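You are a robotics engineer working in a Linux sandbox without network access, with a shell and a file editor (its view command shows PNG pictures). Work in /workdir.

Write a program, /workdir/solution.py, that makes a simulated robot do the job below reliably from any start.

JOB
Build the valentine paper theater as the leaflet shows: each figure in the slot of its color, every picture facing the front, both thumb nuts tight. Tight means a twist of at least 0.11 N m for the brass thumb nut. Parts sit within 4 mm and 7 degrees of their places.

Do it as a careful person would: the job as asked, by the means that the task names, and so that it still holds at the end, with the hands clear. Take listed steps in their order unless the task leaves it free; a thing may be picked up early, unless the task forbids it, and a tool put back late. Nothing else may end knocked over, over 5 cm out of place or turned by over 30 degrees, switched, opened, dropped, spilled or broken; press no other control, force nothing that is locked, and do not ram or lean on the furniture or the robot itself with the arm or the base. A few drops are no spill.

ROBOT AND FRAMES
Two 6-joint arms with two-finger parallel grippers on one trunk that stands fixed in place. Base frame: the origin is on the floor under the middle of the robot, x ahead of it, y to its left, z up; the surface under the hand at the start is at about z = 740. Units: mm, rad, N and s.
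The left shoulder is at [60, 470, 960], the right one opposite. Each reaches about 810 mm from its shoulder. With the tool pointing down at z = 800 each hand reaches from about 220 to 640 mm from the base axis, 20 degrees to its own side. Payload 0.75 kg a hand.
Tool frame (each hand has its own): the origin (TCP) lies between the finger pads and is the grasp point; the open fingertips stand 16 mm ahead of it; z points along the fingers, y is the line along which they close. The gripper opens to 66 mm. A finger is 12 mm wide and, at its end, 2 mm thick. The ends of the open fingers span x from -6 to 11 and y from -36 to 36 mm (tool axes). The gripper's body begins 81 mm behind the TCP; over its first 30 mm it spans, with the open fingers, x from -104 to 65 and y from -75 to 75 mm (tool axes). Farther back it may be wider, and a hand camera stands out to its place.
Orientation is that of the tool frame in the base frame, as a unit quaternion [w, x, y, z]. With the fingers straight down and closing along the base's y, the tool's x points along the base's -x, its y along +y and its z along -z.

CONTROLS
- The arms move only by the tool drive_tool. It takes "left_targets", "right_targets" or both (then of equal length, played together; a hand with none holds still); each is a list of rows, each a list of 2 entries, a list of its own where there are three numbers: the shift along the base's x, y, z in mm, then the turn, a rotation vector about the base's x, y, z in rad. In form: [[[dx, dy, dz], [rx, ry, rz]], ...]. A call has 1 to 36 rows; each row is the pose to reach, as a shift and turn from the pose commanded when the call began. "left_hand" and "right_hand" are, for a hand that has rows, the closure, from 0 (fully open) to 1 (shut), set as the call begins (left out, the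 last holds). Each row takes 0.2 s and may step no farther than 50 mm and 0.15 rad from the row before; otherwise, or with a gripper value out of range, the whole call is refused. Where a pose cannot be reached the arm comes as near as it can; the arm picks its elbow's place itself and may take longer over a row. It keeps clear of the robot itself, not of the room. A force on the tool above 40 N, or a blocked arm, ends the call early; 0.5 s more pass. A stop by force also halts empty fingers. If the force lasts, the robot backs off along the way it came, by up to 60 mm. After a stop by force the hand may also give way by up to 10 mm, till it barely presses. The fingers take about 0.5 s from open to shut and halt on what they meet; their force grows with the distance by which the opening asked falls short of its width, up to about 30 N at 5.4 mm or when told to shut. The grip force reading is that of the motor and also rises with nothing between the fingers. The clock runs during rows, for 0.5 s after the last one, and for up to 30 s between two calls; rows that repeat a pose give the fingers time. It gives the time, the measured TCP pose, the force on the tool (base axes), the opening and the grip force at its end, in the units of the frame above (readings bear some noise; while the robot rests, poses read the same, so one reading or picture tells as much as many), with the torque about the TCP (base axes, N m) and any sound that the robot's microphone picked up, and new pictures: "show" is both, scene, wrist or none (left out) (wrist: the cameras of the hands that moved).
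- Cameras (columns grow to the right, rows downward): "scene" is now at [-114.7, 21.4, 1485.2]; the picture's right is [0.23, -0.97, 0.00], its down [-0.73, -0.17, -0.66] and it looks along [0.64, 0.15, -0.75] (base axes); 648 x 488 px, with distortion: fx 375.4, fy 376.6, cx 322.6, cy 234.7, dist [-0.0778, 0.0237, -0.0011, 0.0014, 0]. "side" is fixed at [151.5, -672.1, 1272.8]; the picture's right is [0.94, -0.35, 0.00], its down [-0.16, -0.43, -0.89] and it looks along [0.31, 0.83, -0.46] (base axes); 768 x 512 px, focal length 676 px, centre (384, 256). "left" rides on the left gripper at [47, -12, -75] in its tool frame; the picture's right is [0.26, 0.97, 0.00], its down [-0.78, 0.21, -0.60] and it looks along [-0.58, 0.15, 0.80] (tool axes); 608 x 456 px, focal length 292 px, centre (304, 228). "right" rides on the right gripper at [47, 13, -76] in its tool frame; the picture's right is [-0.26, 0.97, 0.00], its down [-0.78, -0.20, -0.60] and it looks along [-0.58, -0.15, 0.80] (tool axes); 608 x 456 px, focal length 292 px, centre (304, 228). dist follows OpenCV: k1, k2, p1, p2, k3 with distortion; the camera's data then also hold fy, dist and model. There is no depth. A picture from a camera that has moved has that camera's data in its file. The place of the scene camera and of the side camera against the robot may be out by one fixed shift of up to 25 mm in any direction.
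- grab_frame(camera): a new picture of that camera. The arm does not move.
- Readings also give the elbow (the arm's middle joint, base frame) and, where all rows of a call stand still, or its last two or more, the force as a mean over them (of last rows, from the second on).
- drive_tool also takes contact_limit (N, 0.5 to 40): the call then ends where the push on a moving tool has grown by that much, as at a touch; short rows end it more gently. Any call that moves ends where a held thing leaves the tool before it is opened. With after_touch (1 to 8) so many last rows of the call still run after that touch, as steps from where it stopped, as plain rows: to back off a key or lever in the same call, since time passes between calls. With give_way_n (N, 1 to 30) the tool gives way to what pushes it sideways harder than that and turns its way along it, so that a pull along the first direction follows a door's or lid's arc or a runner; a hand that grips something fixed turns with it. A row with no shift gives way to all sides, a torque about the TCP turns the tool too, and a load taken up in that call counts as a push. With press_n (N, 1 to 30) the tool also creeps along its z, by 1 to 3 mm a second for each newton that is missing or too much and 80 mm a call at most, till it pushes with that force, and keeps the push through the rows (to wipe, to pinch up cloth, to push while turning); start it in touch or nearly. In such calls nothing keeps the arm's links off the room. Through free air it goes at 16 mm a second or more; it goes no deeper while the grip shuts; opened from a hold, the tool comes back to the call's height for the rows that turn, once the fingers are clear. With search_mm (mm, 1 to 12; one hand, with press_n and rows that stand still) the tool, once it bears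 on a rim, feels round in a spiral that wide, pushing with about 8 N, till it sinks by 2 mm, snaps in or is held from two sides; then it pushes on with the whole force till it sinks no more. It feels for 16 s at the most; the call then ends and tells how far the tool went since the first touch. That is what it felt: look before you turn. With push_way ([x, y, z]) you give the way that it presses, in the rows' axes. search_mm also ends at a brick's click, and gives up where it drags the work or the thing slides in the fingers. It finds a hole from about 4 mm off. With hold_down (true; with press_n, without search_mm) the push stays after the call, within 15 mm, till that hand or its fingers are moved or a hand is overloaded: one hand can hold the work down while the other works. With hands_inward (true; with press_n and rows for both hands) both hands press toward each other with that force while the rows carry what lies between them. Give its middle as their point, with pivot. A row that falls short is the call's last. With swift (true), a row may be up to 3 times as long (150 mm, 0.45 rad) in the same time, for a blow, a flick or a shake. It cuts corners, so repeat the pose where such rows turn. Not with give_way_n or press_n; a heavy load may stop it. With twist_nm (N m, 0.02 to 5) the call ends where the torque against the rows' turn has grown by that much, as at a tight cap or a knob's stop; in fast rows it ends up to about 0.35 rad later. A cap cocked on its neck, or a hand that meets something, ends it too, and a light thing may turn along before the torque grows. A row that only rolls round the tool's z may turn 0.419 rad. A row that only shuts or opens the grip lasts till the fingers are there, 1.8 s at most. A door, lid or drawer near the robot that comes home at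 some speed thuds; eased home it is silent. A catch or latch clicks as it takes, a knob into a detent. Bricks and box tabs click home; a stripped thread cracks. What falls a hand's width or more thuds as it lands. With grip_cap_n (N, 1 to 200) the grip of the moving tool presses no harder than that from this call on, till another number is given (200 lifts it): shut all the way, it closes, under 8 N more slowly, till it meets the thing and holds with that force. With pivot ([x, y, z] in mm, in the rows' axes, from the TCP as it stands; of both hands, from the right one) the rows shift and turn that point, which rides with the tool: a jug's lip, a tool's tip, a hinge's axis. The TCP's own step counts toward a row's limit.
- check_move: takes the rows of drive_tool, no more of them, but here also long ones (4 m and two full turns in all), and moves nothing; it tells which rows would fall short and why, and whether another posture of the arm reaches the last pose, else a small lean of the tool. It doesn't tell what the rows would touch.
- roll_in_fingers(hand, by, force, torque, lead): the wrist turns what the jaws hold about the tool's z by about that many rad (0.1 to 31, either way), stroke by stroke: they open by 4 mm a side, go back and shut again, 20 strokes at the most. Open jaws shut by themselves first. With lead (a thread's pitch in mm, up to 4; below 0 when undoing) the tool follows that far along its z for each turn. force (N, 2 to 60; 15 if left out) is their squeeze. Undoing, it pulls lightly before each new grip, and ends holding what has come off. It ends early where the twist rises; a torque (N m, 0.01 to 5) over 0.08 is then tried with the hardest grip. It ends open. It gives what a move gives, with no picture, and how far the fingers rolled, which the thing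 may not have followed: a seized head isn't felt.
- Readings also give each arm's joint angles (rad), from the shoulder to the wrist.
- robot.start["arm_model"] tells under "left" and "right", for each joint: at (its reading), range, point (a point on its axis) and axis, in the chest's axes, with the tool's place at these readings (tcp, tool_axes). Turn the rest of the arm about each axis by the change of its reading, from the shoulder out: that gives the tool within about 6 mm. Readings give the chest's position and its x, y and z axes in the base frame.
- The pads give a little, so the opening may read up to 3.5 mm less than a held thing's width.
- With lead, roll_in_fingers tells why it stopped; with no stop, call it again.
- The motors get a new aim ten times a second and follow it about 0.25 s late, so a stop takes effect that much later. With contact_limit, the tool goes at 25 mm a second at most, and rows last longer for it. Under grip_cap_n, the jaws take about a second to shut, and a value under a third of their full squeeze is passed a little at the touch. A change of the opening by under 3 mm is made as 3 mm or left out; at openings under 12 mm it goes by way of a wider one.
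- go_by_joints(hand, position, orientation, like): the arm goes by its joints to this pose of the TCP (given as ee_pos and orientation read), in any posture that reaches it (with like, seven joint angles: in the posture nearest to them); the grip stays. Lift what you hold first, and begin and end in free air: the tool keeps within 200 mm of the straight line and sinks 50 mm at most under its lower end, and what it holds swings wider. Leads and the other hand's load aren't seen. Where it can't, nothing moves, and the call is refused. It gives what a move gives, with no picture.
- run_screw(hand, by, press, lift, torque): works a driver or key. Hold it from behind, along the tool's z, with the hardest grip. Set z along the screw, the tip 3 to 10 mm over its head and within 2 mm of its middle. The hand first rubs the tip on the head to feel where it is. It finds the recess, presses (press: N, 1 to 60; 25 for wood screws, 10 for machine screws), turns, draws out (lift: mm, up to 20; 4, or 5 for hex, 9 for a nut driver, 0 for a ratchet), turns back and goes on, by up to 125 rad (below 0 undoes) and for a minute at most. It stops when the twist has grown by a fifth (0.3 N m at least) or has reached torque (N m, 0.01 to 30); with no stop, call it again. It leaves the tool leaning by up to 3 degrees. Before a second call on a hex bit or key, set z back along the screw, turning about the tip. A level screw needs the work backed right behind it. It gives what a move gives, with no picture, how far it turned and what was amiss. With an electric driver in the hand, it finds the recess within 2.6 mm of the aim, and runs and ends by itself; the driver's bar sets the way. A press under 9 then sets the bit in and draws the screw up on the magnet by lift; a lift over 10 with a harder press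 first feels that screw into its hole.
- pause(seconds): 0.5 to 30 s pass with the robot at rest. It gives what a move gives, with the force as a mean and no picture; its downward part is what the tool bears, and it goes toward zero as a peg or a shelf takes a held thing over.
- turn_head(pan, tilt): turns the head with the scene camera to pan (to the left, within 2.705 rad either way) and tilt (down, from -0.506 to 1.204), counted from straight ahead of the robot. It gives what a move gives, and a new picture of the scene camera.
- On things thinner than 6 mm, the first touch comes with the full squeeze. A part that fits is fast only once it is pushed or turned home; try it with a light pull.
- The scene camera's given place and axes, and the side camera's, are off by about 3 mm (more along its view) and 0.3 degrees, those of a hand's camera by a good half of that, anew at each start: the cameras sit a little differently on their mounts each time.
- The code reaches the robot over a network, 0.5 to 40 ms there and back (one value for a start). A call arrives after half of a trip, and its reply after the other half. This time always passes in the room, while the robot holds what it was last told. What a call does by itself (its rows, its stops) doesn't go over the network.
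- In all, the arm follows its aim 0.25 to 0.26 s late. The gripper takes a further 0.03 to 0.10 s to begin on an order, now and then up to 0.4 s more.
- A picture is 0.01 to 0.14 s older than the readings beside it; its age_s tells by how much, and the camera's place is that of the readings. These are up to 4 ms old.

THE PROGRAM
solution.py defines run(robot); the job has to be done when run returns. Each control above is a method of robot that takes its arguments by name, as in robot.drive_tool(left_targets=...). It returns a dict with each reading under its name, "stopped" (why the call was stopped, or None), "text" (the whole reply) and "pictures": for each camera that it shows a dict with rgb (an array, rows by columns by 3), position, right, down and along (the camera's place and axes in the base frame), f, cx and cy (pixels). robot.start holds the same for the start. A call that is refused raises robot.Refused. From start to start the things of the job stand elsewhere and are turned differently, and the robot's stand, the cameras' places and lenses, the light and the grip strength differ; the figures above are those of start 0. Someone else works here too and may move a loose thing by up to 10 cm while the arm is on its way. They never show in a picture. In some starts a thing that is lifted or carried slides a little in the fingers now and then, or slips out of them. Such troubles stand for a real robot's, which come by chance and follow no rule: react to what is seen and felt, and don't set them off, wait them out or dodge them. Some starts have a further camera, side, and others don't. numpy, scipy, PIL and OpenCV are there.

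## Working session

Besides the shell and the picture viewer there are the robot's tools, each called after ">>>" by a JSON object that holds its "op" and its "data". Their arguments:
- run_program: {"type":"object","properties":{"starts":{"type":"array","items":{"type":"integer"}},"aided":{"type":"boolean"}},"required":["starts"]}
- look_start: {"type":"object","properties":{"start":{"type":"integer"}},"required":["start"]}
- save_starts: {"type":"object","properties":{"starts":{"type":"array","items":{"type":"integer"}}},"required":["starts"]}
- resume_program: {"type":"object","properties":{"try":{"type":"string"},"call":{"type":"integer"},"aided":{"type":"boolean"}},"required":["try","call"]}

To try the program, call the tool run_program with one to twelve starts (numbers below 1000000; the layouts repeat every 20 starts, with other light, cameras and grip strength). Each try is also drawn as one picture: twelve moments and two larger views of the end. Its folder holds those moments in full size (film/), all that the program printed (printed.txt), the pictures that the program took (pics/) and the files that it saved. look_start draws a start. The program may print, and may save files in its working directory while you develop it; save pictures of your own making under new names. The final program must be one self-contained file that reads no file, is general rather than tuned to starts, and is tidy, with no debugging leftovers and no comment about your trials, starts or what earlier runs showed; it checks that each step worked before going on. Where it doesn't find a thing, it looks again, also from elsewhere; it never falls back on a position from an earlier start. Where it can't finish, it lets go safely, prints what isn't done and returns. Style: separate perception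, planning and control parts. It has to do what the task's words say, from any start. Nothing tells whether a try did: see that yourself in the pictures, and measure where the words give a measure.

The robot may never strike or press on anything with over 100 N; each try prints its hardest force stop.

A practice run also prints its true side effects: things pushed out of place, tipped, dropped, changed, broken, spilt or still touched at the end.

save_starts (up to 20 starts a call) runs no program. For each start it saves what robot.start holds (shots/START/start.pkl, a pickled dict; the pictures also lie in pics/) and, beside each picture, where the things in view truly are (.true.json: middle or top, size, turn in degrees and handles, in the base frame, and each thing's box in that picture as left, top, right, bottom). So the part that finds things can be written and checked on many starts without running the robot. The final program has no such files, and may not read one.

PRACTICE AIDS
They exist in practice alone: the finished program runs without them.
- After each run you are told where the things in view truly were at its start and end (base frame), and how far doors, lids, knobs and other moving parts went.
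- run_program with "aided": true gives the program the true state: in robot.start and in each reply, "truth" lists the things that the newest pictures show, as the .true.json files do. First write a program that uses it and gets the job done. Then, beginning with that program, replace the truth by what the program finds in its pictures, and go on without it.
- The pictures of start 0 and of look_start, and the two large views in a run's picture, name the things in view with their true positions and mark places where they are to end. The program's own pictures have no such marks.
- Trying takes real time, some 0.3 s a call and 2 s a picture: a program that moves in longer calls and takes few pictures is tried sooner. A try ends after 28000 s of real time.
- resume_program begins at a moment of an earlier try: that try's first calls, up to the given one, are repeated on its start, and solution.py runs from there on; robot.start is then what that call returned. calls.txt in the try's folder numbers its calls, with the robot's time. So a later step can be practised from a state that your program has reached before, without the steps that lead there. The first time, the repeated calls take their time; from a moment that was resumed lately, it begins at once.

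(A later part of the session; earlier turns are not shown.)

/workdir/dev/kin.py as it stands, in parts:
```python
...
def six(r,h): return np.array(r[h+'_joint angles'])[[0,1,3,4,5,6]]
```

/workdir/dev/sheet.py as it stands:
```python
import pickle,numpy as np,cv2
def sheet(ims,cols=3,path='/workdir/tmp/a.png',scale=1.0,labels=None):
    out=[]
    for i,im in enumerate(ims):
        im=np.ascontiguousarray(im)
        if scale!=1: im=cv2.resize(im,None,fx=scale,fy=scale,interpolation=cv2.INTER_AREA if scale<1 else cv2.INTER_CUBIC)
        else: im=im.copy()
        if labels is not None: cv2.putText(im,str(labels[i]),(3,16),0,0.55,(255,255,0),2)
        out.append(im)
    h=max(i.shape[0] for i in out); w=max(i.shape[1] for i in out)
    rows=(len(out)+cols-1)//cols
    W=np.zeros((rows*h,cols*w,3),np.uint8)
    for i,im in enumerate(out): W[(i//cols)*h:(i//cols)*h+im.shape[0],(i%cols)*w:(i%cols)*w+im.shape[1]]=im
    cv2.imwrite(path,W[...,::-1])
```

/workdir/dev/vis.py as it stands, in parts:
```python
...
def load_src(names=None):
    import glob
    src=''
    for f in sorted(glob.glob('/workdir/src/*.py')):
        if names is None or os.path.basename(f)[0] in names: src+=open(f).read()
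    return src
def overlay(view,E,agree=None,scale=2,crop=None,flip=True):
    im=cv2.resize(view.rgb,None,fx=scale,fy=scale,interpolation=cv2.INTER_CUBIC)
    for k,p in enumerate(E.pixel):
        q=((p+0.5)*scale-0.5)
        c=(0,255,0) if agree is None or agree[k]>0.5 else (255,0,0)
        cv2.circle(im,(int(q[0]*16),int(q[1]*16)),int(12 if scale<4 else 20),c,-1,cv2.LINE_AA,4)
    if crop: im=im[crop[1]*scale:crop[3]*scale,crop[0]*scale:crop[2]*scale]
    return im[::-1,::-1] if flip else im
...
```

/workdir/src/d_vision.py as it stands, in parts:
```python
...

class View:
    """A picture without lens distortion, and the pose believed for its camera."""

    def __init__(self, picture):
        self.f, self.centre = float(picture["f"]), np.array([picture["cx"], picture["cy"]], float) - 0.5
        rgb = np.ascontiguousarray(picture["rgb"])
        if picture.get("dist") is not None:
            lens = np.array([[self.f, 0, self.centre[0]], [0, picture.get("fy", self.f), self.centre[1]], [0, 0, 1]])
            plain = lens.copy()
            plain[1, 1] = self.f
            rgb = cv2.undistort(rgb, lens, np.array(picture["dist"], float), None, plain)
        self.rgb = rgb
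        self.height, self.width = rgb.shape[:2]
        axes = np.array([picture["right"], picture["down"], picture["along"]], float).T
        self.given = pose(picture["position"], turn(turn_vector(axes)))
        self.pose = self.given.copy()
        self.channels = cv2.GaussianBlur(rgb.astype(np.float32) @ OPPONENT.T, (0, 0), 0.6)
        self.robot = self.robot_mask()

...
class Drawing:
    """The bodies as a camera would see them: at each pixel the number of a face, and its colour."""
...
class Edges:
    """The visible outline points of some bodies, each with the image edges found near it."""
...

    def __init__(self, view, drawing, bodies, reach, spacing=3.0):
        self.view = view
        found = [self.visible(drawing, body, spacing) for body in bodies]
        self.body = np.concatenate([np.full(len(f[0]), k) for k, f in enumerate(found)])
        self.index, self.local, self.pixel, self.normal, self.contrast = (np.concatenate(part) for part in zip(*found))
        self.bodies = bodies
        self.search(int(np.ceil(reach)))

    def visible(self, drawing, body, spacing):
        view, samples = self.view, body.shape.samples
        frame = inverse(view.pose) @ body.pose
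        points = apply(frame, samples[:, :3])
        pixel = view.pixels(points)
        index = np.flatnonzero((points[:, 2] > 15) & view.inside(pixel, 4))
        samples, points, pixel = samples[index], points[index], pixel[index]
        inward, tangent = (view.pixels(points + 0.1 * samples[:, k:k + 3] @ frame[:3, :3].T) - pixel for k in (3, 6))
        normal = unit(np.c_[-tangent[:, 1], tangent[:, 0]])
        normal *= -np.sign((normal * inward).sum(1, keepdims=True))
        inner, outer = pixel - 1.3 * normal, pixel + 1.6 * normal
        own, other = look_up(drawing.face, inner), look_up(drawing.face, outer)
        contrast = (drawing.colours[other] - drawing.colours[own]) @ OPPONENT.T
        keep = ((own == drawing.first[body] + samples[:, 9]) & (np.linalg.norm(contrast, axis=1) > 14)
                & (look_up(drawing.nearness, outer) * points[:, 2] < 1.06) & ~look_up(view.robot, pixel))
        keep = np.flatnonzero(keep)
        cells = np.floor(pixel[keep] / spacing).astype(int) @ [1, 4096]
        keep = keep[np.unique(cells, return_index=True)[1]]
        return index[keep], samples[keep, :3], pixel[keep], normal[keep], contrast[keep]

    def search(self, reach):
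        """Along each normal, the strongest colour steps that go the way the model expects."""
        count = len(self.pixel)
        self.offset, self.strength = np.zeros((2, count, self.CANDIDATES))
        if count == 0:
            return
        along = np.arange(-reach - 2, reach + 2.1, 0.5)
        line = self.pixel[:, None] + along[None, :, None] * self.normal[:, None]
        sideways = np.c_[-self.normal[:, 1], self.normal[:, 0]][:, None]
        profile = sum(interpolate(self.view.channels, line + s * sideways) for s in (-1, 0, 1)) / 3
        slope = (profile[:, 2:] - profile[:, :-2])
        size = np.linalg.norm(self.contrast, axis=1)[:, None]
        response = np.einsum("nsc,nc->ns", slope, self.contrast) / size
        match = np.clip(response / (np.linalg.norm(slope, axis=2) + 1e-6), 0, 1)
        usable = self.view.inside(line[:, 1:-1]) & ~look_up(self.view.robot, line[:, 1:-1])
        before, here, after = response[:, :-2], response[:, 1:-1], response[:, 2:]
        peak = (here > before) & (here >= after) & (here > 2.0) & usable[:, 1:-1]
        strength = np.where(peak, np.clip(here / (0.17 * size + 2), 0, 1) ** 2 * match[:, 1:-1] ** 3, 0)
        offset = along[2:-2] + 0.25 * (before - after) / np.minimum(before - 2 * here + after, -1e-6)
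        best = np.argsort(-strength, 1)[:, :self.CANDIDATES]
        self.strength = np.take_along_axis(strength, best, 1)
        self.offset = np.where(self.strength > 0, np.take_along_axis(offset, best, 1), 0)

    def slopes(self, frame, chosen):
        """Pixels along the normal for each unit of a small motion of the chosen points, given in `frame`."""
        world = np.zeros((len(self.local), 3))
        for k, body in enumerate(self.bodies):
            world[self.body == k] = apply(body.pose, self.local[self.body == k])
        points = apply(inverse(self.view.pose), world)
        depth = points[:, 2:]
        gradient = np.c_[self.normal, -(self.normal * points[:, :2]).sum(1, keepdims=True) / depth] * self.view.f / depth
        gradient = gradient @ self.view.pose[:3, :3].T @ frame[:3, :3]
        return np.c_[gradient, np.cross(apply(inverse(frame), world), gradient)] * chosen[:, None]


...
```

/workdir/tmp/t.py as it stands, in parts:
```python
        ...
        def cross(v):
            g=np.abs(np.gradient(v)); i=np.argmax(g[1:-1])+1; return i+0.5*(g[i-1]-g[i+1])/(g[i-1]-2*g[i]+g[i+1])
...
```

```bash
cd /workdir; cat > src/a_math.py <<'EOF'
import numpy as np
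import cv2
from scipy.spatial.transform import Rotation


# ============================================================================
# Poses: 4 x 4 matrices, lengths in mm
# ============================================================================

EX, EY, EZ = np.eye(3)
DEG = np.pi / 180


def crossing(vector):
    x, y, z = vector
    return np.array([[0.0, -z, y], [z, 0.0, -x], [-y, x, 0.0]])


def turn(vector):
    angle = np.sqrt(np.dot(vector, vector)) + 1e-15
    across = crossing(vector) / angle
    return np.eye(3) + np.sin(angle) * across + (1 - np.cos(angle)) * across @ across


def turn_vector(matrix):
    return Rotation.from_matrix(matrix[:3, :3]).as_rotvec()


def pose(position=(0, 0, 0), rotation=None):
    result = np.eye(4)
    result[:3, 3] = position
    if rotation is not None:
        result[:3, :3] = rotation
    return result


def inverse(frame):
    return pose(-frame[:3, :3].T @ frame[:3, 3], frame[:3, :3].T)


def apply(frame, points):
    return np.asarray(points, float) @ frame[:3, :3].T + frame[:3, 3]


def step(six):
    """The pose for a shift (first three) and a rotation vector (last three)."""
    return pose(six[:3], turn(six[3:]))


def as_six(frame):
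    return np.r_[frame[:3, 3], turn_vector(frame)]


def adjoint(frame):
    """Takes a small step given in `frame` to the same motion given outside it."""
    rotation = frame[:3, :3]
    return np.block([[rotation, crossing(frame[:3, 3]) @ rotation], [np.zeros((3, 3)), rotation]])


def shifted(frame, shift):
    return pose(shift) @ frame


def turned(frame, vector, about=None):
    about = frame[:3, 3] if about is None else np.asarray(about, float)
    return pose(about, turn(vector)) @ pose(-about) @ frame


def between(start, end, part):
    return pose(start[:3, 3] + part * (end[:3, 3] - start[:3, 3]),
                turn(part * turn_vector(end @ inverse(start))) @ start[:3, :3])


def apart(one, other):
    """The distance and the angle between two poses."""
    return np.linalg.norm(one[:3, 3] - other[:3, 3]), np.linalg.norm(turn_vector(inverse(one) @ other))


def unit(vector):
    return np.asarray(vector, float) / (np.linalg.norm(vector, axis=-1, keepdims=True) + 1e-12)


def heading(frame):
    return np.arctan2(frame[1, 0], frame[0, 0])


def wrapped(angle, period=2 * np.pi):
    return (angle + period / 2) % period - period / 2


EOF
cat > src/b_shape.py <<'EOF'
# ============================================================================
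# Shapes: flat coloured faces with sample points along their outlines
# ============================================================================

class Shape:
    SPACING = 1.5

    def __init__(self):
        self.faces = []
        self.samples = []
        self.boxes = []

    def face(self, corners, colour, layer=0, edges=True):
        """Add a face, its corners counter-clockwise from outside. Higher layers are painted on top."""
        corners = np.asarray(corners, float)
        following = np.roll(corners, -1, 0)
        normal = unit(np.cross(corners, following).sum(0))
        for k, (a, b) in enumerate(zip(corners, following)):
            length = np.linalg.norm(b - a)
            if length < 0.5 or not (edges[k] if isinstance(edges, list) else edges):
                continue
            count = max(1, int(length / self.SPACING))
            points = a + (np.arange(count)[:, None] + 0.5) / count * (b - a)
            rest = np.r_[np.cross(normal, (b - a) / length), (b - a) / length, len(self.faces)]
            self.samples.append(np.c_[points, np.tile(rest, (count, 1))])
        self.faces.append((corners, normal, np.array(colour, float), layer))
        return self

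    def prism(self, outline, axis, low, high, sides, low_colour=None, high_colour=None, smooth=False, solid=True):
        """Add an outline, given in the two axes that follow `axis`, drawn out from low to high."""
        outline = counter_clockwise(outline)
        lower, upper = lift(outline, axis, low), lift(outline, axis, high)
        self.face(upper, sides if high_colour is None else high_colour)
        self.face(lower[::-1], sides if low_colour is None else low_colour)
        for k in range(len(outline)):
            n = (k + 1) % len(outline)
            self.face([lower[k], lower[n], upper[n], upper[k]], sides, edges=[True, not smooth] * 2)
        if solid:
            self.boxes.append((lower.min(0), upper.max(0)))
        return self

    def box(self, centre, size, low, high, sides, top=None):
        return self.prism(rectangle(centre, size), 2, low, high, sides, None, top)

    def paint(self, outline, level, colour, layer=1, axis=2, facing=1):
        return self.face(lift(counter_clockwise(outline)[::facing], axis, level), colour, layer)

    def finish(self):
        self.samples = np.concatenate(self.samples + [np.zeros((0, 10))])
        self.corners = np.concatenate([face[0] for face in self.faces])
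        self.starts = np.cumsum([0] + [len(face[0]) for face in self.faces])
        self.normals = np.array([face[1] for face in self.faces])
        self.colours = np.array([face[2] for face in self.faces])
        self.boxes = np.array(self.boxes, float).reshape(-1, 2, 3)
        return self


def counter_clockwise(outline):
    outline = np.asarray(outline, float)
    following = np.roll(outline, -1, 0)
    return outline if (outline[:, 0] * following[:, 1] - outline[:, 1] * following[:, 0]).sum() > 0 else outline[::-1]


def lift(outline, axis, level):
    return np.roll(np.c_[outline, np.full(len(outline), float(level))], axis + 1, 1)


def rectangle(centre, size):
    return np.array(centre, float) + np.array([[-1, -1], [1, -1], [1, 1], [-1, 1]]) * np.array(size) / 2


def circle(centre, diameter, count=20):
    angles = np.arange(count) * 2 * np.pi / count
    return np.array(centre, float) + diameter / 2 * np.c_[np.cos(angles), np.sin(angles)]


def mirrored(half):
    return list(half) + [(-y, z) for y, z in half[::-1] if y != 0]


EOF
cat > src/c_kit.py <<'EOF'
# ============================================================================
# The kit: what its parts look like, where the board holds them and where the
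# leaflet puts them. The world frame is the board's: x away from the robot,
# y to its left, z the height over the floor.
# ============================================================================

TABLE_TOP, BOARD_TOP, STAGE_TOP = 740.0, 748.0, 764.0
BOARD_SIZE, STAGE_SIZE, ROOF_SIZE = (320, 720), (116, 172), (52, 172)
STAGE_HOME = (41, 0, STAGE_TOP)
CARD, TAB = 3.0, 10.0
FLAT_WIDTH, FLAT_HEIGHT = 139.0, 118.0
WALL_MIDDLE, WALL_APART, WALL_HEIGHT, WALL_TAB = 4.0, 71.0, 120.0, 12.0
STUD_APART, STUD_HEIGHT = 73.5, 17.0
ROOF_PLATE, ROOF_HEIGHT = 8.0, 20.0
NUT_WIDTH, NUT_HEIGHT = 25.0, 12.0

WHITE, DARK, BRASS = (200, 190, 183), (62, 45, 28), (190, 140, 45)
WOOD, WOOD_SIDE, MAT, TABLE = (195, 158, 110), (165, 128, 88), (110, 125, 160), (170, 135, 100)
CARD_BACK, CARD_BORDER = (140, 110, 85), (215, 210, 215)

FOOT = [(-11, 15), (-11, 10), (-8, 10), (-8, 0), (8, 0), (8, 10), (11, 10), (11, 15)]
HEART = [(0, 50), (6, 58.5), (12, 61.5), (18, 61), (24.5, 57), (27, 49), (26, 42), (20, 33), (11.5, 24), (14, 15),
         (15, 14), (15, 10), (12, 10), (12, 0)]

# name: (stand, stand's length, outline, colour of the face, coloured areas)
CUT_OUTS = {
    "mail box": ((-105, -235), 28, FOOT + mirrored([(2.5, 15), (2.5, 38.5), (9, 38.5), (9, 54), (6, 58)]), CARD_BORDER,
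                 [(mirrored([(8.2, 39.3), (8.2, 53.5), (5.5, 57)]), (125, 140, 120)),
                  (mirrored([(1.6, 16), (1.6, 39)]), (160, 110, 95)),
                  (mirrored([(7.5, 12), (6.5, 14.5), (2.5, 16)]), (95, 135, 80))]),
    "lamb": ((-105, 235), 28,
             FOOT + [(5.5, 15), (5.5, 29), (8.8, 29.5), (8.8, 48), (6, 50), (9.5, 54), (8.5, 57), (9.5, 61), (6, 65),
                     (2, 64), (-3, 67), (-7, 65), (-11, 62), (-9, 57), (-9.5, 54), (-6, 50), (-8.8, 48), (-8.8, 29.5),
                     (-5.5, 29), (-5.5, 15)], CARD_BORDER,
             [(mirrored([(8, 30.5), (7, 41), (8.3, 46), (4.5, 49.3)]), (95, 130, 160)),
              (mirrored([(4.3, 19.5), (4.3, 30)]), (170, 135, 120)),
              (mirrored([(3, 49.8), (8.3, 54), (6, 59)]), (180, 150, 135))]),
    "bear": ((-70, -310), 28,
             FOOT + [(5, 15), (4.5, 28), (9, 29), (9, 38), (12.5, 45), (9, 55), (7, 59), (11, 64), (8, 72), (-1, 73),
                     (-4, 76.5), (-9, 74), (-9, 68), (-11, 64), (-7.5, 59), (-9.5, 55), (-13.5, 45), (-10, 38),
                     (-10, 29), (-6.5, 28), (-6.5, 15)], CARD_BORDER,
             [([(7.5, 30), (7.5, 39), (11.3, 45), (7.5, 55), (-8, 55), (-12, 45), (-8.5, 39), (-8.5, 30)], (205, 125, 150)),
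              (rectangle((-1, 24), (8, 7)), (190, 95, 110)),
              ([(7, 66), (7, 71), (-2, 72), (-5, 75), (-8.5, 73), (-7.5, 66)], (190, 80, 110))]),
    "puppy": ((-70, 310), 28,
              FOOT + [(7.5, 16), (7.5, 28), (11.5, 35), (12, 52), (9, 60), (7, 62), (9, 70), (5, 78), (0, 79.5), (-7, 77),
                      (-10.5, 70), (-9.5, 61), (-13.5, 54), (-12, 46), (-13.5, 40), (-11, 32), (-8, 28), (-8.5, 16)],
              CARD_BORDER,
              [([(6.5, 29.5), (10.5, 36), (10.7, 52), (8, 59.5), (-8, 60), (-12.3, 53), (-9, 45), (-8.5, 30)], (135, 130, 135)),
               (rectangle((-0.5, 21), (13, 16)), (70, 62, 72)),
               ([(6, 62), (7.5, 70), (4, 77), (-6, 76.5), (-9.3, 69), (-8, 62)], (125, 105, 100))]),
    "heart": ((-70, 155), 36, mirrored(HEART), (175, 150, 95),
              [(mirrored([(0, 48.5), (7, 56), (14, 58.5), (21, 56), (24, 49), (23.5, 44), (18, 36), (0, 16)]), (160, 50, 70))]),
    "bush": ((-70, -155), 42,
             [(-15, 10), (-15, 0), (15, 0), (15, 10), (27.5, 10), (29, 16), (26, 22), (20, 25.5), (16, 25.5), (13, 31),
              (6, 33), (-1, 31), (-7, 32), (-14, 29), (-17.5, 24), (-23, 23), (-29, 17), (-27.5, 10)], (90, 135, 85), []),
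}

# name: (place on the stage, colour round the slot)
FIGURE_SLOTS = {"mail box": ((-20, 43), (95, 135, 80)), "lamb": ((28, -2), (100, 125, 170)),
                "bear": ((4, 20), (200, 110, 135)), "puppy": ((4, -20), (110, 98, 98))}
BUSH_SLOT = (-48, -30)

# name: (stand, groove in the walls, colour, half width and height of the arch)
FLATS = {"blue flat": ((130, -272), 36, (120, 160, 205), None), "green flat": ((30, 272), 12, (105, 140, 95), (46, 87)),
         "pink flat": ((30, -272), -12, (215, 145, 180), (52, 96)), "red flat": ((130, 272), -36, (160, 55, 65), (58, 104))}
WALL_STAND = (75, 148)
BATTEN = (-100, 37)


def table_shape():
    shape = Shape().face(lift(rectangle((100, 0), (700, 1500)), 2, TABLE_TOP), TABLE, edges=False)
    shape.boxes.append(((-250, -750, 700), (450, 750, TABLE_TOP)))
    return shape.finish()


def board_shape():
    shape = Shape().box((0, 0), BOARD_SIZE, TABLE_TOP, BOARD_TOP, WOOD_SIDE, WOOD)
    shape.paint(rectangle((0, 0), np.subtract(BOARD_SIZE, 2)), BOARD_TOP, MAT)
    stands = [(stand, (19, length), 761.7, (3.6, length - 11.4)) for stand, length, *_ in CUT_OUTS.values()]
    stands += [(stand, (19, 150.6), 764.7, (3.8, 139.6)) for stand, *_ in FLATS.values()]
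    for side in (1, -1):
        stands.append((np.multiply(WALL_STAND, (1, side)), (72, 22), 762.8, (60.6, 6.5)))
        shape.box(np.multiply(BATTEN, (1, side)), (40, 8), BOARD_TOP, BOARD_TOP + 8, WOOD_SIDE, WOOD)
    for centre, size, top, slot in stands:
        shape.box(centre, size, BOARD_TOP, top, WOOD_SIDE, WOOD).paint(rectangle(centre, slot), top, DARK)
    return shape.finish()


def stage_shape():
    """Its origin is the middle of its top."""
    shape = Shape().box((0, 0), STAGE_SIZE, BOARD_TOP - STAGE_TOP, 0, (150, 110, 70), (200, 165, 115))
    shape.paint(rectangle((0, -8), (STAGE_SIZE[1], 16)), -STAGE_SIZE[0] / 2, (200, 85, 115), axis=0, facing=-1)
    for centre, colour in FIGURE_SLOTS.values():
        shape.paint(rectangle(centre, (13, 26)), 0, colour).paint(rectangle(centre, (3.4, 16.5)), 0, DARK, 2)
    for side in (1, -1):
        shape.paint(rectangle((WALL_MIDDLE, side * WALL_APART), (60.5, 6.4)), 0, DARK)
    return shape.paint(rectangle(BUSH_SLOT, (3.4, 30.6)), 0, DARK).finish()


def cut_out_shape(outline, colour, areas):
    """Its origin is the middle of its tab's end; the picture faces -x."""
    shape = Shape().prism(outline, 0, -CARD / 2, CARD / 2, WHITE, colour, CARD_BACK, smooth=True)
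    for area, area_colour in areas:
        shape.paint(area, -CARD / 2, area_colour, axis=0, facing=-1)
    return shape.finish()


def flat_shape(colour, arch):
    """Its origin is the middle of its lower edge; the picture faces -x."""
    half = [(0, FLAT_HEIGHT), (FLAT_WIDTH / 2, FLAT_HEIGHT), (FLAT_WIDTH / 2, 0)]
    if arch:
        width, height = arch
        half += [(width, 0)] + [(width * np.cos(a), 55 + (height - 55) * np.sin(a)) for a in np.arange(6) * 15 * DEG]
        half += [(0, height)]
    return Shape().prism(mirrored(half), 0, -CARD / 2, CARD / 2, np.multiply(colour, 1.05), colour, CARD_BACK, True).finish()


def wall_shape():
    """Its origin is the middle of its lower face, the tab hangs below; the grooves face -y."""
    outline = [(48, 6), (-48, 6), (-48, -6)]
    for x in (-36, -12, 12, 36):
        outline += [(x - 1.8, -6), (x - 1.8, -1), (x + 1.8, -1), (x + 1.8, -6)]
    shape = Shape().prism(outline + [(48, -6)], 2, 0, WALL_HEIGHT, WHITE)
    for k, (corners, normal, _, layer) in enumerate(shape.faces):
        if corners[:, 1].max() == -1:
            shape.faces[k] = (corners, normal, np.array([100.0, 92.0, 88.0]), layer)
    shape.box((0, 0), (60, 6), -WALL_TAB, 0, WHITE)
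    stud = circle((0, STUD_APART - WALL_APART), 5, 10)
    return shape.prism(stud, 2, WALL_HEIGHT, WALL_HEIGHT + STUD_HEIGHT, BRASS, smooth=True).finish()


def roof_shape():
    """Its origin is the middle of its lower face."""
    shape = Shape().box((0, 0), ROOF_SIZE, 0, ROOF_PLATE, WHITE)
    shape.box((0, 0), (16, 44), ROOF_PLATE, ROOF_HEIGHT, (185, 150, 70), (190, 155, 80))
    for side in (1, -1):
        shape.paint(circle((0, side * STUD_APART), 8, 12), ROOF_PLATE, (90, 85, 85))
    return shape.paint(rectangle((0, 0), (3.5, 24.6)), ROOF_HEIGHT, DARK).finish()


def nut_shape():
    """Its origin is the middle of its lower face."""
    shape = Shape().prism(circle((0, 0), NUT_WIDTH, 20), 2, 0, NUT_HEIGHT, (150, 110, 40), None, BRASS, smooth=True)
    return shape.paint(circle((0, 0), 6, 10), NUT_HEIGHT, (60, 45, 25)).finish()


def finger_shape(side):
    """The end of one finger with the jaws shut, in the tool frame."""
    tip = np.array([(-1.53, 0, 16.73), (8.63, 0, 16.73), (8.28, 2.17, 16.73), (-3.01, 2.17, 16.73)])
    base = np.array([(-15.23, 3.71, -22), (-0.3, 3.71, -22), (16.18, 18.67, -22), (-15.23, 18.67, -22)])
    tip, base = ((corners * (1, side, 1))[::side] for corners in (tip, base))
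    shape = Shape().face(tip, (30, 30, 30))
    for k in range(4):
        n = (k + 1) % 4
        shape.face([base[k], base[n], tip[n], tip[k]], (30, 30, 30), edges=[False, True, True, True])
    return shape.finish()


EOF
```

```text
(no output)
```

```bash
cd /workdir; python3 - <<'EOF'
s=open('src/d_vision.py').read()
s=s[:s.index('    def slopes(self, frame, chosen):')]
s=s.replace('''class View:
    """A picture without lens distortion, and the pose believed for its camera."""

    def __init__(self, picture):
''','''def given_pose(picture):
    axes = np.array([picture["right"], picture["down"], picture["along"]], float).T
    return pose(picture["position"], turn(turn_vector(axes)))


class View:
    """A picture without lens distortion, and the pose believed for its camera."""

    def __init__(self, picture, camera):
        self.camera, self.pose = camera, camera.pose
''')
s=s.replace('''        axes = np.array([picture["right"], picture["down"], picture["along"]], float).T
        self.given = pose(picture["position"], turn(turn_vector(axes)))
        self.pose = self.given.copy()
''','')
s=s.replace('''    def __init__(self, view, drawing, bodies, reach, spacing=3.0):
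        self.view = view
        found = [self.visible(drawing, body, spacing) for body in bodies]
        self.body = np.concatenate([np.full(len(f[0]), k) for k, f in enumerate(found)])
        self.index, self.local, self.pixel, self.normal, self.contrast = (np.concatenate(part) for part in zip(*found))
        self.bodies = bodies
        self.search(int(np.ceil(reach)))
''','''    def __init__(self, view, drawing, bodies, spacing=3.0):
        self.view = view
        found = [self.visible(drawing, body, spacing) for body in bodies]
        self.body = np.concatenate([np.full(len(f[0]), k) for k, f in enumerate(found)])
        self.index, self.point, self.pixel, self.normal, self.contrast = (np.concatenate(part) for part in zip(*found))
        self.offset, self.strength = np.zeros((2, len(self.pixel), self.CANDIDATES))
''')
s=s.replace("return index[keep], samples[keep, :3], pixel[keep]","return index[keep], apply(body.pose, samples[keep, :3]), pixel[keep]")
s=s.replace('''        count = len(self.pixel)
        self.offset, self.strength = np.zeros((2, count, self.CANDIDATES))
        if count == 0:
            return
        along = np.arange(-reach - 2, reach + 2.1, 0.5)
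''','''        along = np.arange(-np.ceil(reach) - 2, reach + 2.6, 0.5)
''')
s+='''    def slopes(self):
        """For each point, the pixels that it moves along its normal for each unit of a small motion in the world."""
        points = apply(inverse(self.view.pose), self.point)
        depth = points[:, 2:]
        gradient = np.c_[self.normal, -(self.normal * points[:, :2]).sum(1, keepdims=True) / depth] * self.view.f / depth
        gradient = gradient @ self.view.pose[:3, :3].T
        return np.c_[gradient, np.cross(self.point, gradient)]

    def best_guess(self, slopes, reach, count=3000):
        """Of many random values of the unknowns, the one that brings the most points onto image edges."""
        rng = np.random.default_rng(0)
        some = rng.permutation(len(slopes))[:300]
        _, size, ways = np.linalg.svd(slopes[some], full_matrices=False)
        ways = ways[size > 0.5 * np.sqrt(len(some))]
        effect = (slopes[some] @ ways.T).astype(np.float32)
        offset, strength = self.offset[some].astype(np.float32), self.strength[some].astype(np.float32)
        values = np.zeros(len(ways))
        for shrink in (1.1, 0.4, 0.15):
            width = max(1.5, reach * shrink / 6)
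            trials = (values + shrink * rng.normal(size=(count, len(ways))) * (np.arange(count) > 0)[:, None]).astype(np.float32)
            moved = trials @ effect.T
            score = np.zeros_like(moved)
            for k in range(self.CANDIDATES):
                np.maximum(score, strength[:, k] / (1 + ((offset[:, k] - moved) / width) ** 2), out=score)
            values = trials[np.argmax(score.sum(1) - 0.3 * (trials ** 2).sum(1))]
        return values @ ways, width

    def solve(self, slopes, centre, reach, guess):
        """The likeliest unknowns (each a priori normal about `centre`), their information and each point's agreement."""
        values, width = self.best_guess(slopes, reach) if guess else (np.zeros(len(centre)), max(reach / 3, 0.8))
        for width in np.r_[np.geomspace(width, 0.7, 6), 0.7, 0.7]:
            miss = self.offset - (slopes @ values)[:, None]
            share = self.strength * np.exp(-0.5 * (miss / width) ** 2)
            share /= share.sum(1, keepdims=True) + 0.08
            weight = share / (1.4 * width) ** 2
            information = slopes.T @ (slopes * weight.sum(1, keepdims=True)) + np.eye(len(values))
            values = values + np.linalg.solve(information, slopes.T @ (weight * miss).sum(1) + centre - values)
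        return values, information, share.sum(1)


'''
open('src/d_vision.py','w').write(s)
EOF
cat > src/e_belief.py <<'EOF'
# ============================================================================
# Perception: one Kalman filter over the poses of all things and the arms' errors
# ============================================================================

class Belief:
    MODEL_ERROR = np.array([0.12, 0.12, 0.12, 0.0015, 0.0015, 0.0015])

    def __init__(self):
        self.members = []
        self.covariance = np.zeros((0, 0))

    def join(self, member, spread):
        size = len(self.covariance)
        self.members.append(member)
        self.covariance = np.pad(self.covariance, (0, len(spread)))
        self.covariance[size:, size:] = np.diag(np.square(spread))
        return slice(size, size + len(spread))

    def transform(self, place, rows):
        """Replace the errors at `place` by these combinations of all errors."""
        self.covariance[place] = rows @ self.covariance
        self.covariance[:, place] = self.covariance @ rows.T

    def snapshot(self):
        return self.covariance.copy(), [member.state.copy() for member in self.members]

    def restore(self, snapshot):
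        self.covariance = snapshot[0].copy()
        for member, state in zip(self.members, snapshot[1]):
            member.state = state.copy()

    def fit(self, view, bodies, drawn):
        """Correct the belief by the outlines of `bodies` in a picture that shows `drawn`.

        Returns for each body the number of its outline points in view and the part of them that agree.
        """
        variance, axes = np.linalg.eigh(self.covariance)
        root = axes[:, variance > 1e-12] * np.sqrt(variance[variance > 1e-12])
        count = root.shape[1]
        applied, reach, rounds = np.zeros(count), None, 0
        while reach is None or reach > 3 or rounds < 2:
            view.pose = view.camera.pose
            edges = Edges(view, Drawing(view, drawn), bodies)
            if len(edges.pixel) < 8:
                return {body: (0, 0.0) for body in bodies}
            moves, camera = edges.slopes(), view.camera.motions()
            slopes = np.zeros((len(moves), count + 6 * len(bodies)))
            for k, body in enumerate(bodies):
                own = edges.body == k
                slopes[own, :count] = moves[own] @ ((body.motions() - camera) @ root)
                slopes[own, count + 6 * k:count + 6 * k + 6] = moves[own] @ adjoint(body.pose) * self.MODEL_ERROR
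            if reach is None:
                reach = np.clip(3 * np.percentile(np.linalg.norm(slopes, axis=1), 90), 3, 70)
            else:
                reach = max(3, reach / 3.5)
            edges.search(reach)
            values, information, agreement = edges.solve(slopes, np.r_[-applied, np.zeros(6 * len(bodies))], reach,
                                                         guess=rounds == 0 and reach > 4)
            change = root @ values[:count]
            for member in self.members:
                member.correct(change[member.place])
            applied += values[:count]
            rounds += 1
        view.pose = view.camera.pose
        self.covariance = root @ np.linalg.inv(information)[:count, :count] @ root.T
        self.last = edges, agreement, applied
        return {body: (int((edges.body == k).sum()), float(agreement[edges.body == k].sum() / max(1, (edges.body == k).sum())))
                for k, body in enumerate(bodies)}


def six_spreads(shift, degrees):
    return np.r_[np.broadcast_to(shift, 3), np.broadcast_to(degrees, 3) * DEG]


class Body:
    """A rigid thing whose pose is kept relative to what carries it."""

    def __init__(self, belief, name, shape, local, parent=None, shift=0.0, degrees=0.0):
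        self.belief, self.name, self.shape, self.parent = belief, name, shape, parent
        self.state = np.array(local, float)
        self.place = belief.join(self, six_spreads(shift, degrees))

    @property
    def pose(self):
        return self.state if self.parent is None else self.parent.pose @ self.state

    def motions(self):
        """Its motion in the world for each unit of each error in the belief."""
        result = np.zeros((6, len(self.belief.covariance))) if self.parent is None else self.parent.motions()
        result[:, self.place] += adjoint(self.pose)
        return result

    def correct(self, change):
        self.state = self.state @ step(change)

    def put(self, parent, local, shift, degrees):
        """Forget where it was and believe it to be at this place."""
        self.parent, self.state = parent, np.array(local, float)
        self.belief.transform(self.place, np.zeros((6, len(self.belief.covariance))))
        self.loosen(shift, degrees)

    def hand_to(self, parent):
        """From now on it moves with `parent`."""
        here, own = self.pose, self.motions()
        self.belief.transform(self.place, adjoint(inverse(here)) @ (own if parent is None else own - parent.motions()))
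        self.parent, self.state = parent, here if parent is None else inverse(parent.pose) @ here

    def loosen(self, shift, degrees, frame=None):
        """It may have moved by about this much along and about the axes of `frame`, or its own."""
        root = (np.eye(6) if frame is None else adjoint(inverse(self.pose) @ frame)) * six_spreads(shift, degrees)
        self.belief.covariance[self.place, self.place] += root @ root.T

    def spread(self, other=None):
        """How well its pose is known, against another body or the world."""
        rows = adjoint(inverse(self.pose)) @ (self.motions() - (0 if other is None else other.motions()))
        return np.sqrt(np.abs(np.diag(rows @ self.belief.covariance @ rows.T)))


EOF
cat > src/f_arm.py <<'EOF'
# ============================================================================
# Perception: where an arm truly is, from its motors' readings
# ============================================================================

SIDES = {"left": 1.0, "right": -1.0}
SHOULDER, UPPER_ARM, FOREARM, HAND = np.array([60.0, 470.0, 960.0]), np.array([59.55, 0.0, 300.0]), 300.0, 199.7
JOINT_LOW, JOINT_HIGH = np.array([[-3.05, -1.81, 0.035, -3.05, -1.83, -3.05], [3.05, 1.22, 3.10, 3.05, 2.19, 3.05]])
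WRIST_TO_TOOL = turn(EY * np.pi / 2)
DOWN = np.diag([-1.0, 1.0, -1.0])


def chain(side, joints):
    """The tool's pose in the base frame, with each joint's axis and a point on it."""
    shoulder = SHOULDER * (1, side, 1)
    waist = turn(EZ * -side * joints[0])
    upper = waist @ turn(EY * joints[1])
    elbow = shoulder + upper @ UPPER_ARM
    fore = upper @ turn(EY * (joints[2] - np.pi / 2))
    wrist = elbow + fore[:, 0] * FOREARM
    rolled = fore @ turn(EX * -side * joints[3])
    hand = rolled @ turn(EY * joints[4]) @ turn(EX * -side * joints[5])
    axes = np.array([-side * EZ, waist[:, 1], waist[:, 1], -side * fore[:, 0], rolled[:, 1], -side * hand[:, 0]])
    return pose(wrist + hand[:, 0] * HAND, hand @ WRIST_TO_TOOL), axes, np.array([shoulder, shoulder, elbow, wrist, wrist, wrist])


def joints_for(side, tool):
    """The joint angles for a tool pose in the base frame; out of reach, those of the stretched arm."""
    wrist = tool[:3, 3] - tool[:3, 2] * HAND - SHOULDER * (1, side, 1)
    upper, bend = np.linalg.norm(UPPER_ARM), np.arctan2(UPPER_ARM[0], UPPER_ARM[2])
    span = min(np.linalg.norm(wrist), upper + FOREARM - 1e-6)
    bearing = np.arctan2(wrist[1], wrist[0])
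    shoulder = (np.arctan2(np.hypot(*wrist[:2]), wrist[2]) - bend
                - np.arccos((upper ** 2 + span ** 2 - FOREARM ** 2) / (2 * upper * span)))
    elbow = np.pi + bend - np.arccos((upper ** 2 + FOREARM ** 2 - span ** 2) / (2 * upper * FOREARM))
    rest = (turn(EZ * bearing) @ turn(EY * (shoulder + elbow - np.pi / 2))).T @ tool[:3, :3] @ WRIST_TO_TOOL.T
    return np.array([-side * bearing, shoulder, elbow, -side * np.arctan2(rest[1, 0], -rest[2, 0]),
                     np.arccos(np.clip(rest[0, 0], -1, 1)), -side * np.arctan2(rest[0, 1], rest[0, 2])])


def weight_on(side, joints):
    """Roughly the torque of the arm's weight about each joint, in N m."""
    tool, axes, points = chain(side, joints)
    shoulder, _, elbow, wrist = points[:4]
    masses = [(1, 0.8, shoulder + 0.75 * (elbow - shoulder)), (2, 0.75, (elbow + wrist) / 2),
              (5, 0.8, apply(tool, (-10, 0, 70 - HAND)))]
    return sum(mass * 9.81e-3 * (np.cross(centre - points, -EZ) * axes).sum(1) * (np.arange(6) <= link)
               for link, mass, centre in masses)


def read_pose(reply, name):
    w, x, y, z = reply[name + "_orientation"]
    return pose(reply[name + "_ee_pos"], Rotation.from_quat([x, y, z, w]).as_matrix())


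class Arm:
    """Each joint is off its reading by an offset, a sag under weight, some play and a rest that changes as it moves."""

    SHIFT, OFFSET, SAG, PLAY, REST = slice(0, 3), slice(3, 9), slice(9, 15), slice(15, 21), slice(21, 27)
    REST_SPREAD = np.array([1.5, 1.5, 1.5, 3, 3, 3]) * 1e-3

    def __init__(self, belief, trunk, name, start):
        self.belief, self.trunk, self.name, self.side = belief, trunk, name, SIDES[name]
        self.state = np.zeros(27)
        self.place = belief.join(self, np.r_[3, 3, 3, np.array([20, 15, 15, 45, 30, 45, 0, 2, 3, 20, 20, 0, 2, 2, 2, 3, 3, 3]) * 1e-3,
                                             self.REST_SPREAD])
        self.joints, self.sense = np.delete(start[name + "_joint angles"], 2), np.zeros(6)
        self.read(start)
        self.given_mount = inverse(self.reading) @ given_pose(start["pictures"][name])
        self.camera = Body(belief, name + " camera", None, self.given_mount, self, 1.5, 0.2)

    def read(self, reply):
        self.opening, self.force = reply[self.name + "_gripper_width"], np.array(reply[self.name + "_force"])
        self.note(read_pose(reply, self.name), np.delete(reply[self.name + "_joint angles"], 2))

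    def note(self, reading, joints):
        """Take in a new reading of the tool's pose; the joints' own readings are coarser."""
        finer = joints_for(self.side, reading)
        joints = np.where(np.abs(finer - joints) < 0.02, finer, joints)
        moved = joints - self.joints
        self.sense = np.clip(self.sense + moved / 0.004, -1, 1)
        kept = np.exp(-np.abs(moved).max() / 0.5)
        rest = np.arange(self.place.start, self.place.stop)[self.REST]
        self.state[self.REST] *= kept
        self.belief.covariance[rest] *= kept
        self.belief.covariance[:, rest] *= kept
        self.belief.covariance[rest, rest] += (1 - kept ** 2) * self.REST_SPREAD ** 2
        self.reading, self.joints, self.weight = reading, joints, weight_on(self.side, joints)
        self.posed = None

    def errors(self, weight, sense):
        return self.state[self.OFFSET] + self.state[self.SAG] * weight + self.state[self.PLAY] * sense + self.state[self.REST]

    @property
    def base(self):
        return self.trunk.pose @ pose(self.state[self.SHIFT])

    def true_chain(self):
        key = self.state.tobytes()
        if self.posed is None or self.posed[0] != key:
            self.posed = key, chain(self.side, self.joints + self.errors(self.weight, self.sense))
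        return self.posed[1]

    @property
    def pose(self):
        return self.base @ self.true_chain()[0]

    def motions(self):
        _, axes, points = self.true_chain()
        turns = np.c_[np.cross(points, axes), axes].T
        result = self.trunk.motions()
        result[:, self.place] += adjoint(self.base) @ np.c_[np.eye(6, 3), turns, turns * self.weight, turns * self.sense, turns]
        return result

    def correct(self, change):
        self.state = self.state + change

    def joints_to_reach(self, tool, sense=None):
        """The readings at which the tool truly has this pose in the world."""
        true = joints_for(self.side, inverse(self.base) @ tool)
        weight = weight_on(self.side, true - self.errors(self.weight, 0))
        return true - self.errors(weight, self.sense if sense is None else sense)

    def pose_at(self, joints):
        return self.base @ chain(self.side, joints + self.errors(weight_on(self.side, joints), self.sense))[0]


EOF
cat > src/g_world.py <<'EOF'
# ============================================================================
# Perception: the things on the board, and finding them
# ============================================================================

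def from_above(view, image, level, x_range, y_range, cell):
    """An image of the view as it lies on a level plane: rows along x, columns along y."""
    x, y = np.meshgrid(np.arange(*x_range, cell), np.arange(*y_range, cell), indexing="ij")
    points = apply(inverse(view.pose), np.dstack([x, y, np.full(x.shape, level)]))
    pixels = np.where(points[..., 2:] > 10, view.pixels(points), -10).astype(np.float32)
    return cv2.remap(image, pixels[..., 0], pixels[..., 1], cv2.INTER_LINEAR)


def best_places(evidence, footprint, headings, cell, rim):
    """Score a footprint at every cell and heading: evidence inside it counts for it, evidence round it against it."""
    half = int(np.linalg.norm(footprint, axis=1).max() / cell + rim / cell + 2)
    padded = np.pad(evidence.astype(np.float32), half)
    scores = []
    for angle in headings:
        inside = np.zeros((2 * half + 1,) * 2, np.uint8)
        corners = footprint @ turn(EZ * angle)[:2, :2].T / cell + half
        cv2.fillPoly(inside, [np.rint(corners[:, ::-1] * 16).astype(np.int32)], 1, shift=4)
        around = cv2.distanceTransform(1 - inside, cv2.DIST_L2, 3) < rim / cell
        kernel = np.where(inside, 1.0, -1.0 * around) / around.sum()
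        scores.append(cv2.matchTemplate(padded, kernel.astype(np.float32), cv2.TM_CCORR))
    return np.max(scores, 0), np.asarray(headings)[np.argmax(scores, 0)]


class World:
    def __init__(self, start):
        belief = self.belief = Belief()
        self.trunk = Body(belief, "trunk", None, pose())
        self.head = Body(belief, "head camera", None, pose(), self.trunk)
        self.arms = {name: Arm(belief, self.trunk, name, start) for name in SIDES}
        self.table = Body(belief, "table", table_shape(), pose())
        self.board = Body(belief, "board", board_shape(), pose())
        self.stage = Body(belief, "stage", stage_shape(), pose(STAGE_HOME), None, (2, 2, 0), (0, 0, 1))
        parts = [Body(belief, name, cut_out_shape(*look), pose((*stand, 752)), None, (0.2, 0.2, 0.1), (0.5, 1.5, 0.5))
                 for name, (stand, _, *look) in CUT_OUTS.items()]
        parts += [Body(belief, name, flat_shape(*look), pose((*stand, 751)), None, (0.2, 0.2, 0.1), (0.1, 1.5, 0.1))
                  for name, (stand, _, *look) in FLATS.items()]
        parts += [Body(belief, name + " wall", wall_shape(), wall_pose(side, *WALL_STAND, 763), None, (0.2, 0.2, 0.1), (1, 0.1, 0.2))
                  for name, side in SIDES.items()]
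        parts += [Body(belief, "roof", roof_shape(), pose())]
        parts += [Body(belief, name + " nut", nut_shape(), pose()) for name in SIDES]
        self.parts = {part.name: part for part in parts}
        self.unplaced = {self.parts[name] for name in ("roof", "left nut", "right nut")}

    def drawn(self):
        return [self.table, self.board, self.stage] + [part for part in self.parts.values() if part not in self.unplaced]

    def find_board(self, picture):
        """Place the robot against the board, which the head camera finds by its blue mat."""
        self.trunk.put(None, pose(), 0, 0)
        self.head.put(self.trunk, given_pose(picture), 13, 0.3)
        view = View(picture, self.head)
        red, _, blue = np.moveaxis(cv2.blur(view.rgb, (3, 3)).astype(np.float32), 2, 0)
        evidence = np.clip(((blue - red) / (blue + red + 20) + 0.05) * 10, -1, 1) * ~view.robot
        cell, x_range, y_range = 5, (100, 950), (-700, 700)
        score, angle = best_places(from_above(view, evidence, BOARD_TOP, x_range, y_range, cell),
                                   rectangle((0, 0), BOARD_SIZE), np.arange(-24, 25, 3) * DEG, cell, 30)
        row, column = np.unravel_index(np.argmax(score), score.shape)
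        board = pose((x_range[0] + row * cell, y_range[0] + column * cell, 0), turn(EZ * angle[row, column]))
        self.trunk.put(None, inverse(board), 0, 0)
        self.trunk.loosen((20, 20, 2), (0, 0, 2), pose())
        return view, score[row, column], self.belief.fit(view, self.drawn()[1:], self.drawn())


def wall_pose(side, x, apart, height):
    return pose((x, side * apart, height), turn(EZ * (side < 0) * np.pi))


EOF
cat > dev/vis2.py <<'EOF'
import sys,pickle,os,glob,time,json
sys.path.insert(0,'/workdir/dev')
from vis import *
exec(load_src())
np.set_printoptions(precision=2,suppress=True,linewidth=170)
def summary(res): 
    n=sum(v[0] for v in res.values()); return n,round(sum(v[0]*v[1] for v in res.values())/max(n,1),2)
EOF
cat > tmp/t6.py <<'EOF'
exec(open('dev/vis2.py').read())
ims=[];lab=[]
for s in range(20):
    d=pickle.load(open(f'shots/{s}/start.pkl','rb')); t=time.time()
    w=World(d); v,sc,res=w.find_board(d['pictures']['scene'])
    b=inverse(w.trunk.pose); out=[s,round(sc,2),summary(res),b[:3,3],round(heading(b)/DEG,1)]
    if s<4: ims.append(overlay(v,*w.belief.last[:2],1,flip=False))
    for h,a in w.arms.items():
        v=View(d['pictures'][h],a.camera); p0=a.camera.pose
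        res=w.belief.fit(v,w.drawn()[1:],w.drawn()); out+=[h,summary(res),turn_vector(a.camera.pose@inverse(p0))/DEG]
        if s<4: ims.append(overlay(v,*w.belief.last[:2],1))
    print(*out,inverse(w.trunk.pose)[:3,3],round(time.time()-t,1))
sheet(ims,3,scale=0.7)
EOF
export OMP_NUM_THREADS=1 OPENBLAS_NUM_THREADS=1; rm -f tmp/a.png; python3 tmp/t6.py
```

```text
0 0.47 (1264, 0.7) [443.73  65.32  -0.05] -0.0 left (1510, 0.71) [-2.17  2.09  0.69] right (1379, 0.74) [2.16 2.33 2.39] [454.91  72.44   0.33] 1.5
1 0.51 (1037, 0.67) [444.75  14.1   -0.04] -0.1 left (1411, 0.66) [ 1.78  3.44 -1.4 ] right (1248, 0.66) [-2.19 -0.08  1.1 ] [449.36  21.37  -0.66] 1.3
2 0.54 (1115, 0.71) [397.64  20.26   0.05] -0.2 left (1705, 0.78) [-3.    0.35 -1.25] right (1453, 0.73) [ 1.9  -1.5  -2.02] [412.61  21.35   0.58] 1.5
3 0.48 (1183, 0.72) [433.41  68.92   0.02] -0.2 left (1459, 0.7) [ 0.96 -2.39 -2.13] right (1421, 0.67) [-0.24 -1.83  0.53] [460.47  73.35   0.29] 1.5
4 0.29 (881, 0.61) [460.3    1.5   -0.01] -0.3 left (1601, 0.73) [-0.92  0.93  1.64] right (1340, 0.67) [-0.52  0.    1.12] [460.1   18.96   0.28] 1.4
5 0.55 (863, 0.64) [522.66   5.77   0.01] -0.1 left (1409, 0.65) [-0.24 -0.72 -0.52] right (1351, 0.63) [ 1.44  4.65 -4.63] [511.33  20.06  -0.29] 1.3
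6 0.39 (702, 0.66) [554.56 -38.92   0.02] -0.0 left (1422, 0.8) [-1.91  2.45 -3.77] right (1272, 0.73) [ 2.1   0.12 -2.27] [558.5  -29.6    0.41] 1.3
7 0.52 (1129, 0.69) [473.72 -43.52  -0.03] -0.0 left (1441, 0.68) [-0.29 -0.66  3.65] right (1400, 0.68) [ 1.83 -0.3  -0.49] [466.24 -26.24   0.41] 1.4
8 0.27 (1037, 0.73) [457.09 -10.96   0.14] -0.2 left (1392, 0.66) [ 2.9  -5.1  -1.24] right (1322, 0.72) [1.75 1.38 1.35] [462.06 -21.53   0.09] 1.4
9 0.5 (869, 0.7) [467.39  84.9    0.  ] 0.1 left (1570, 0.67) [-1.24 -1.65  0.03] right (1477, 0.7) [-0.14 -1.65  2.78] [464.58  73.49   0.23] 1.4
10 0.49 (931, 0.66) [525.67  25.2    0.03] 0.2 left (1505, 0.74) [-1.2  -0.75  0.95] right (1291, 0.64) [0.16 4.02 1.12] [510.35  22.38  -0.33] 1.3
11 0.35 (1060, 0.7) [452.53  83.55   0.  ] -0.2 left (1390, 0.68) [ 2.91  0.32 -4.6 ] right (1453, 0.65) [ 0.95 -0.26 -1.77] [458.03  77.47  -0.14] 1.4
12 0.42 (1040, 0.69) [465.22 -45.62  -0.01] -0.3 left (1438, 0.7) [-1.38  2.88  0.56] right (1403, 0.71) [-1.12 -0.15  0.26] [458.29 -32.88  -0.16] 1.3
13 0.43 (1225, 0.68) [478.87 -26.33  -0.07] 0.1 left (1405, 0.63) [ 2.46 -0.52  1.09] right (1307, 0.57) [-1.02 -2.52 -0.19] [462.37 -26.1   -0.68] 1.4
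14 0.49 (1158, 0.69) [523.89  19.53  -0.03] 0.4 left (1396, 0.65) [-3.47  0.03 -0.83] right (1318, 0.76) [-1.08 -2.32  0.21] [514.34  17.01  -0.04] 1.3
15 0.41 (732, 0.64) [549.38 -40.52   0.01] 0.2 left (1513, 0.77) [-0.31  0.98 -0.55] right (1510, 0.72) [ 5.51  1.58 -2.73] [560.64 -23.83   0.58] 1.4
16 0.53 (979, 0.68) [480.95  75.44   0.09] -0.0 left (1431, 0.77) [-3.52  1.1   0.73] right (1335, 0.65) [1.04 3.56 1.62] [460.54  72.53  -0.04] 1.4
17 0.44 (741, 0.67) [541.96  17.42   0.01] 0.0 left (1428, 0.66) [ 3.16 -0.46 -2.65] right (1239, 0.73) [-0.86 -0.01  0.57] [552.91  23.86  -0.57] 1.4
18 0.49 (1150, 0.69) [420.11 -42.82   0.05] 0.1 left (1627, 0.73) [ 1.77 -2.31  1.  ] right (1488, 0.72) [-3.31 -4.13 -0.83] [411.94 -28.4   -0.7 ] 1.4
19 0.53 (1126, 0.68) [458.    91.01  -0.01] 0.1 left (1641, 0.71) [-0.29 -1.08  1.23] right (1265, 0.68) [ 1.28  2.79 -0.51] [459.66  75.42   0.13] 1.4
```

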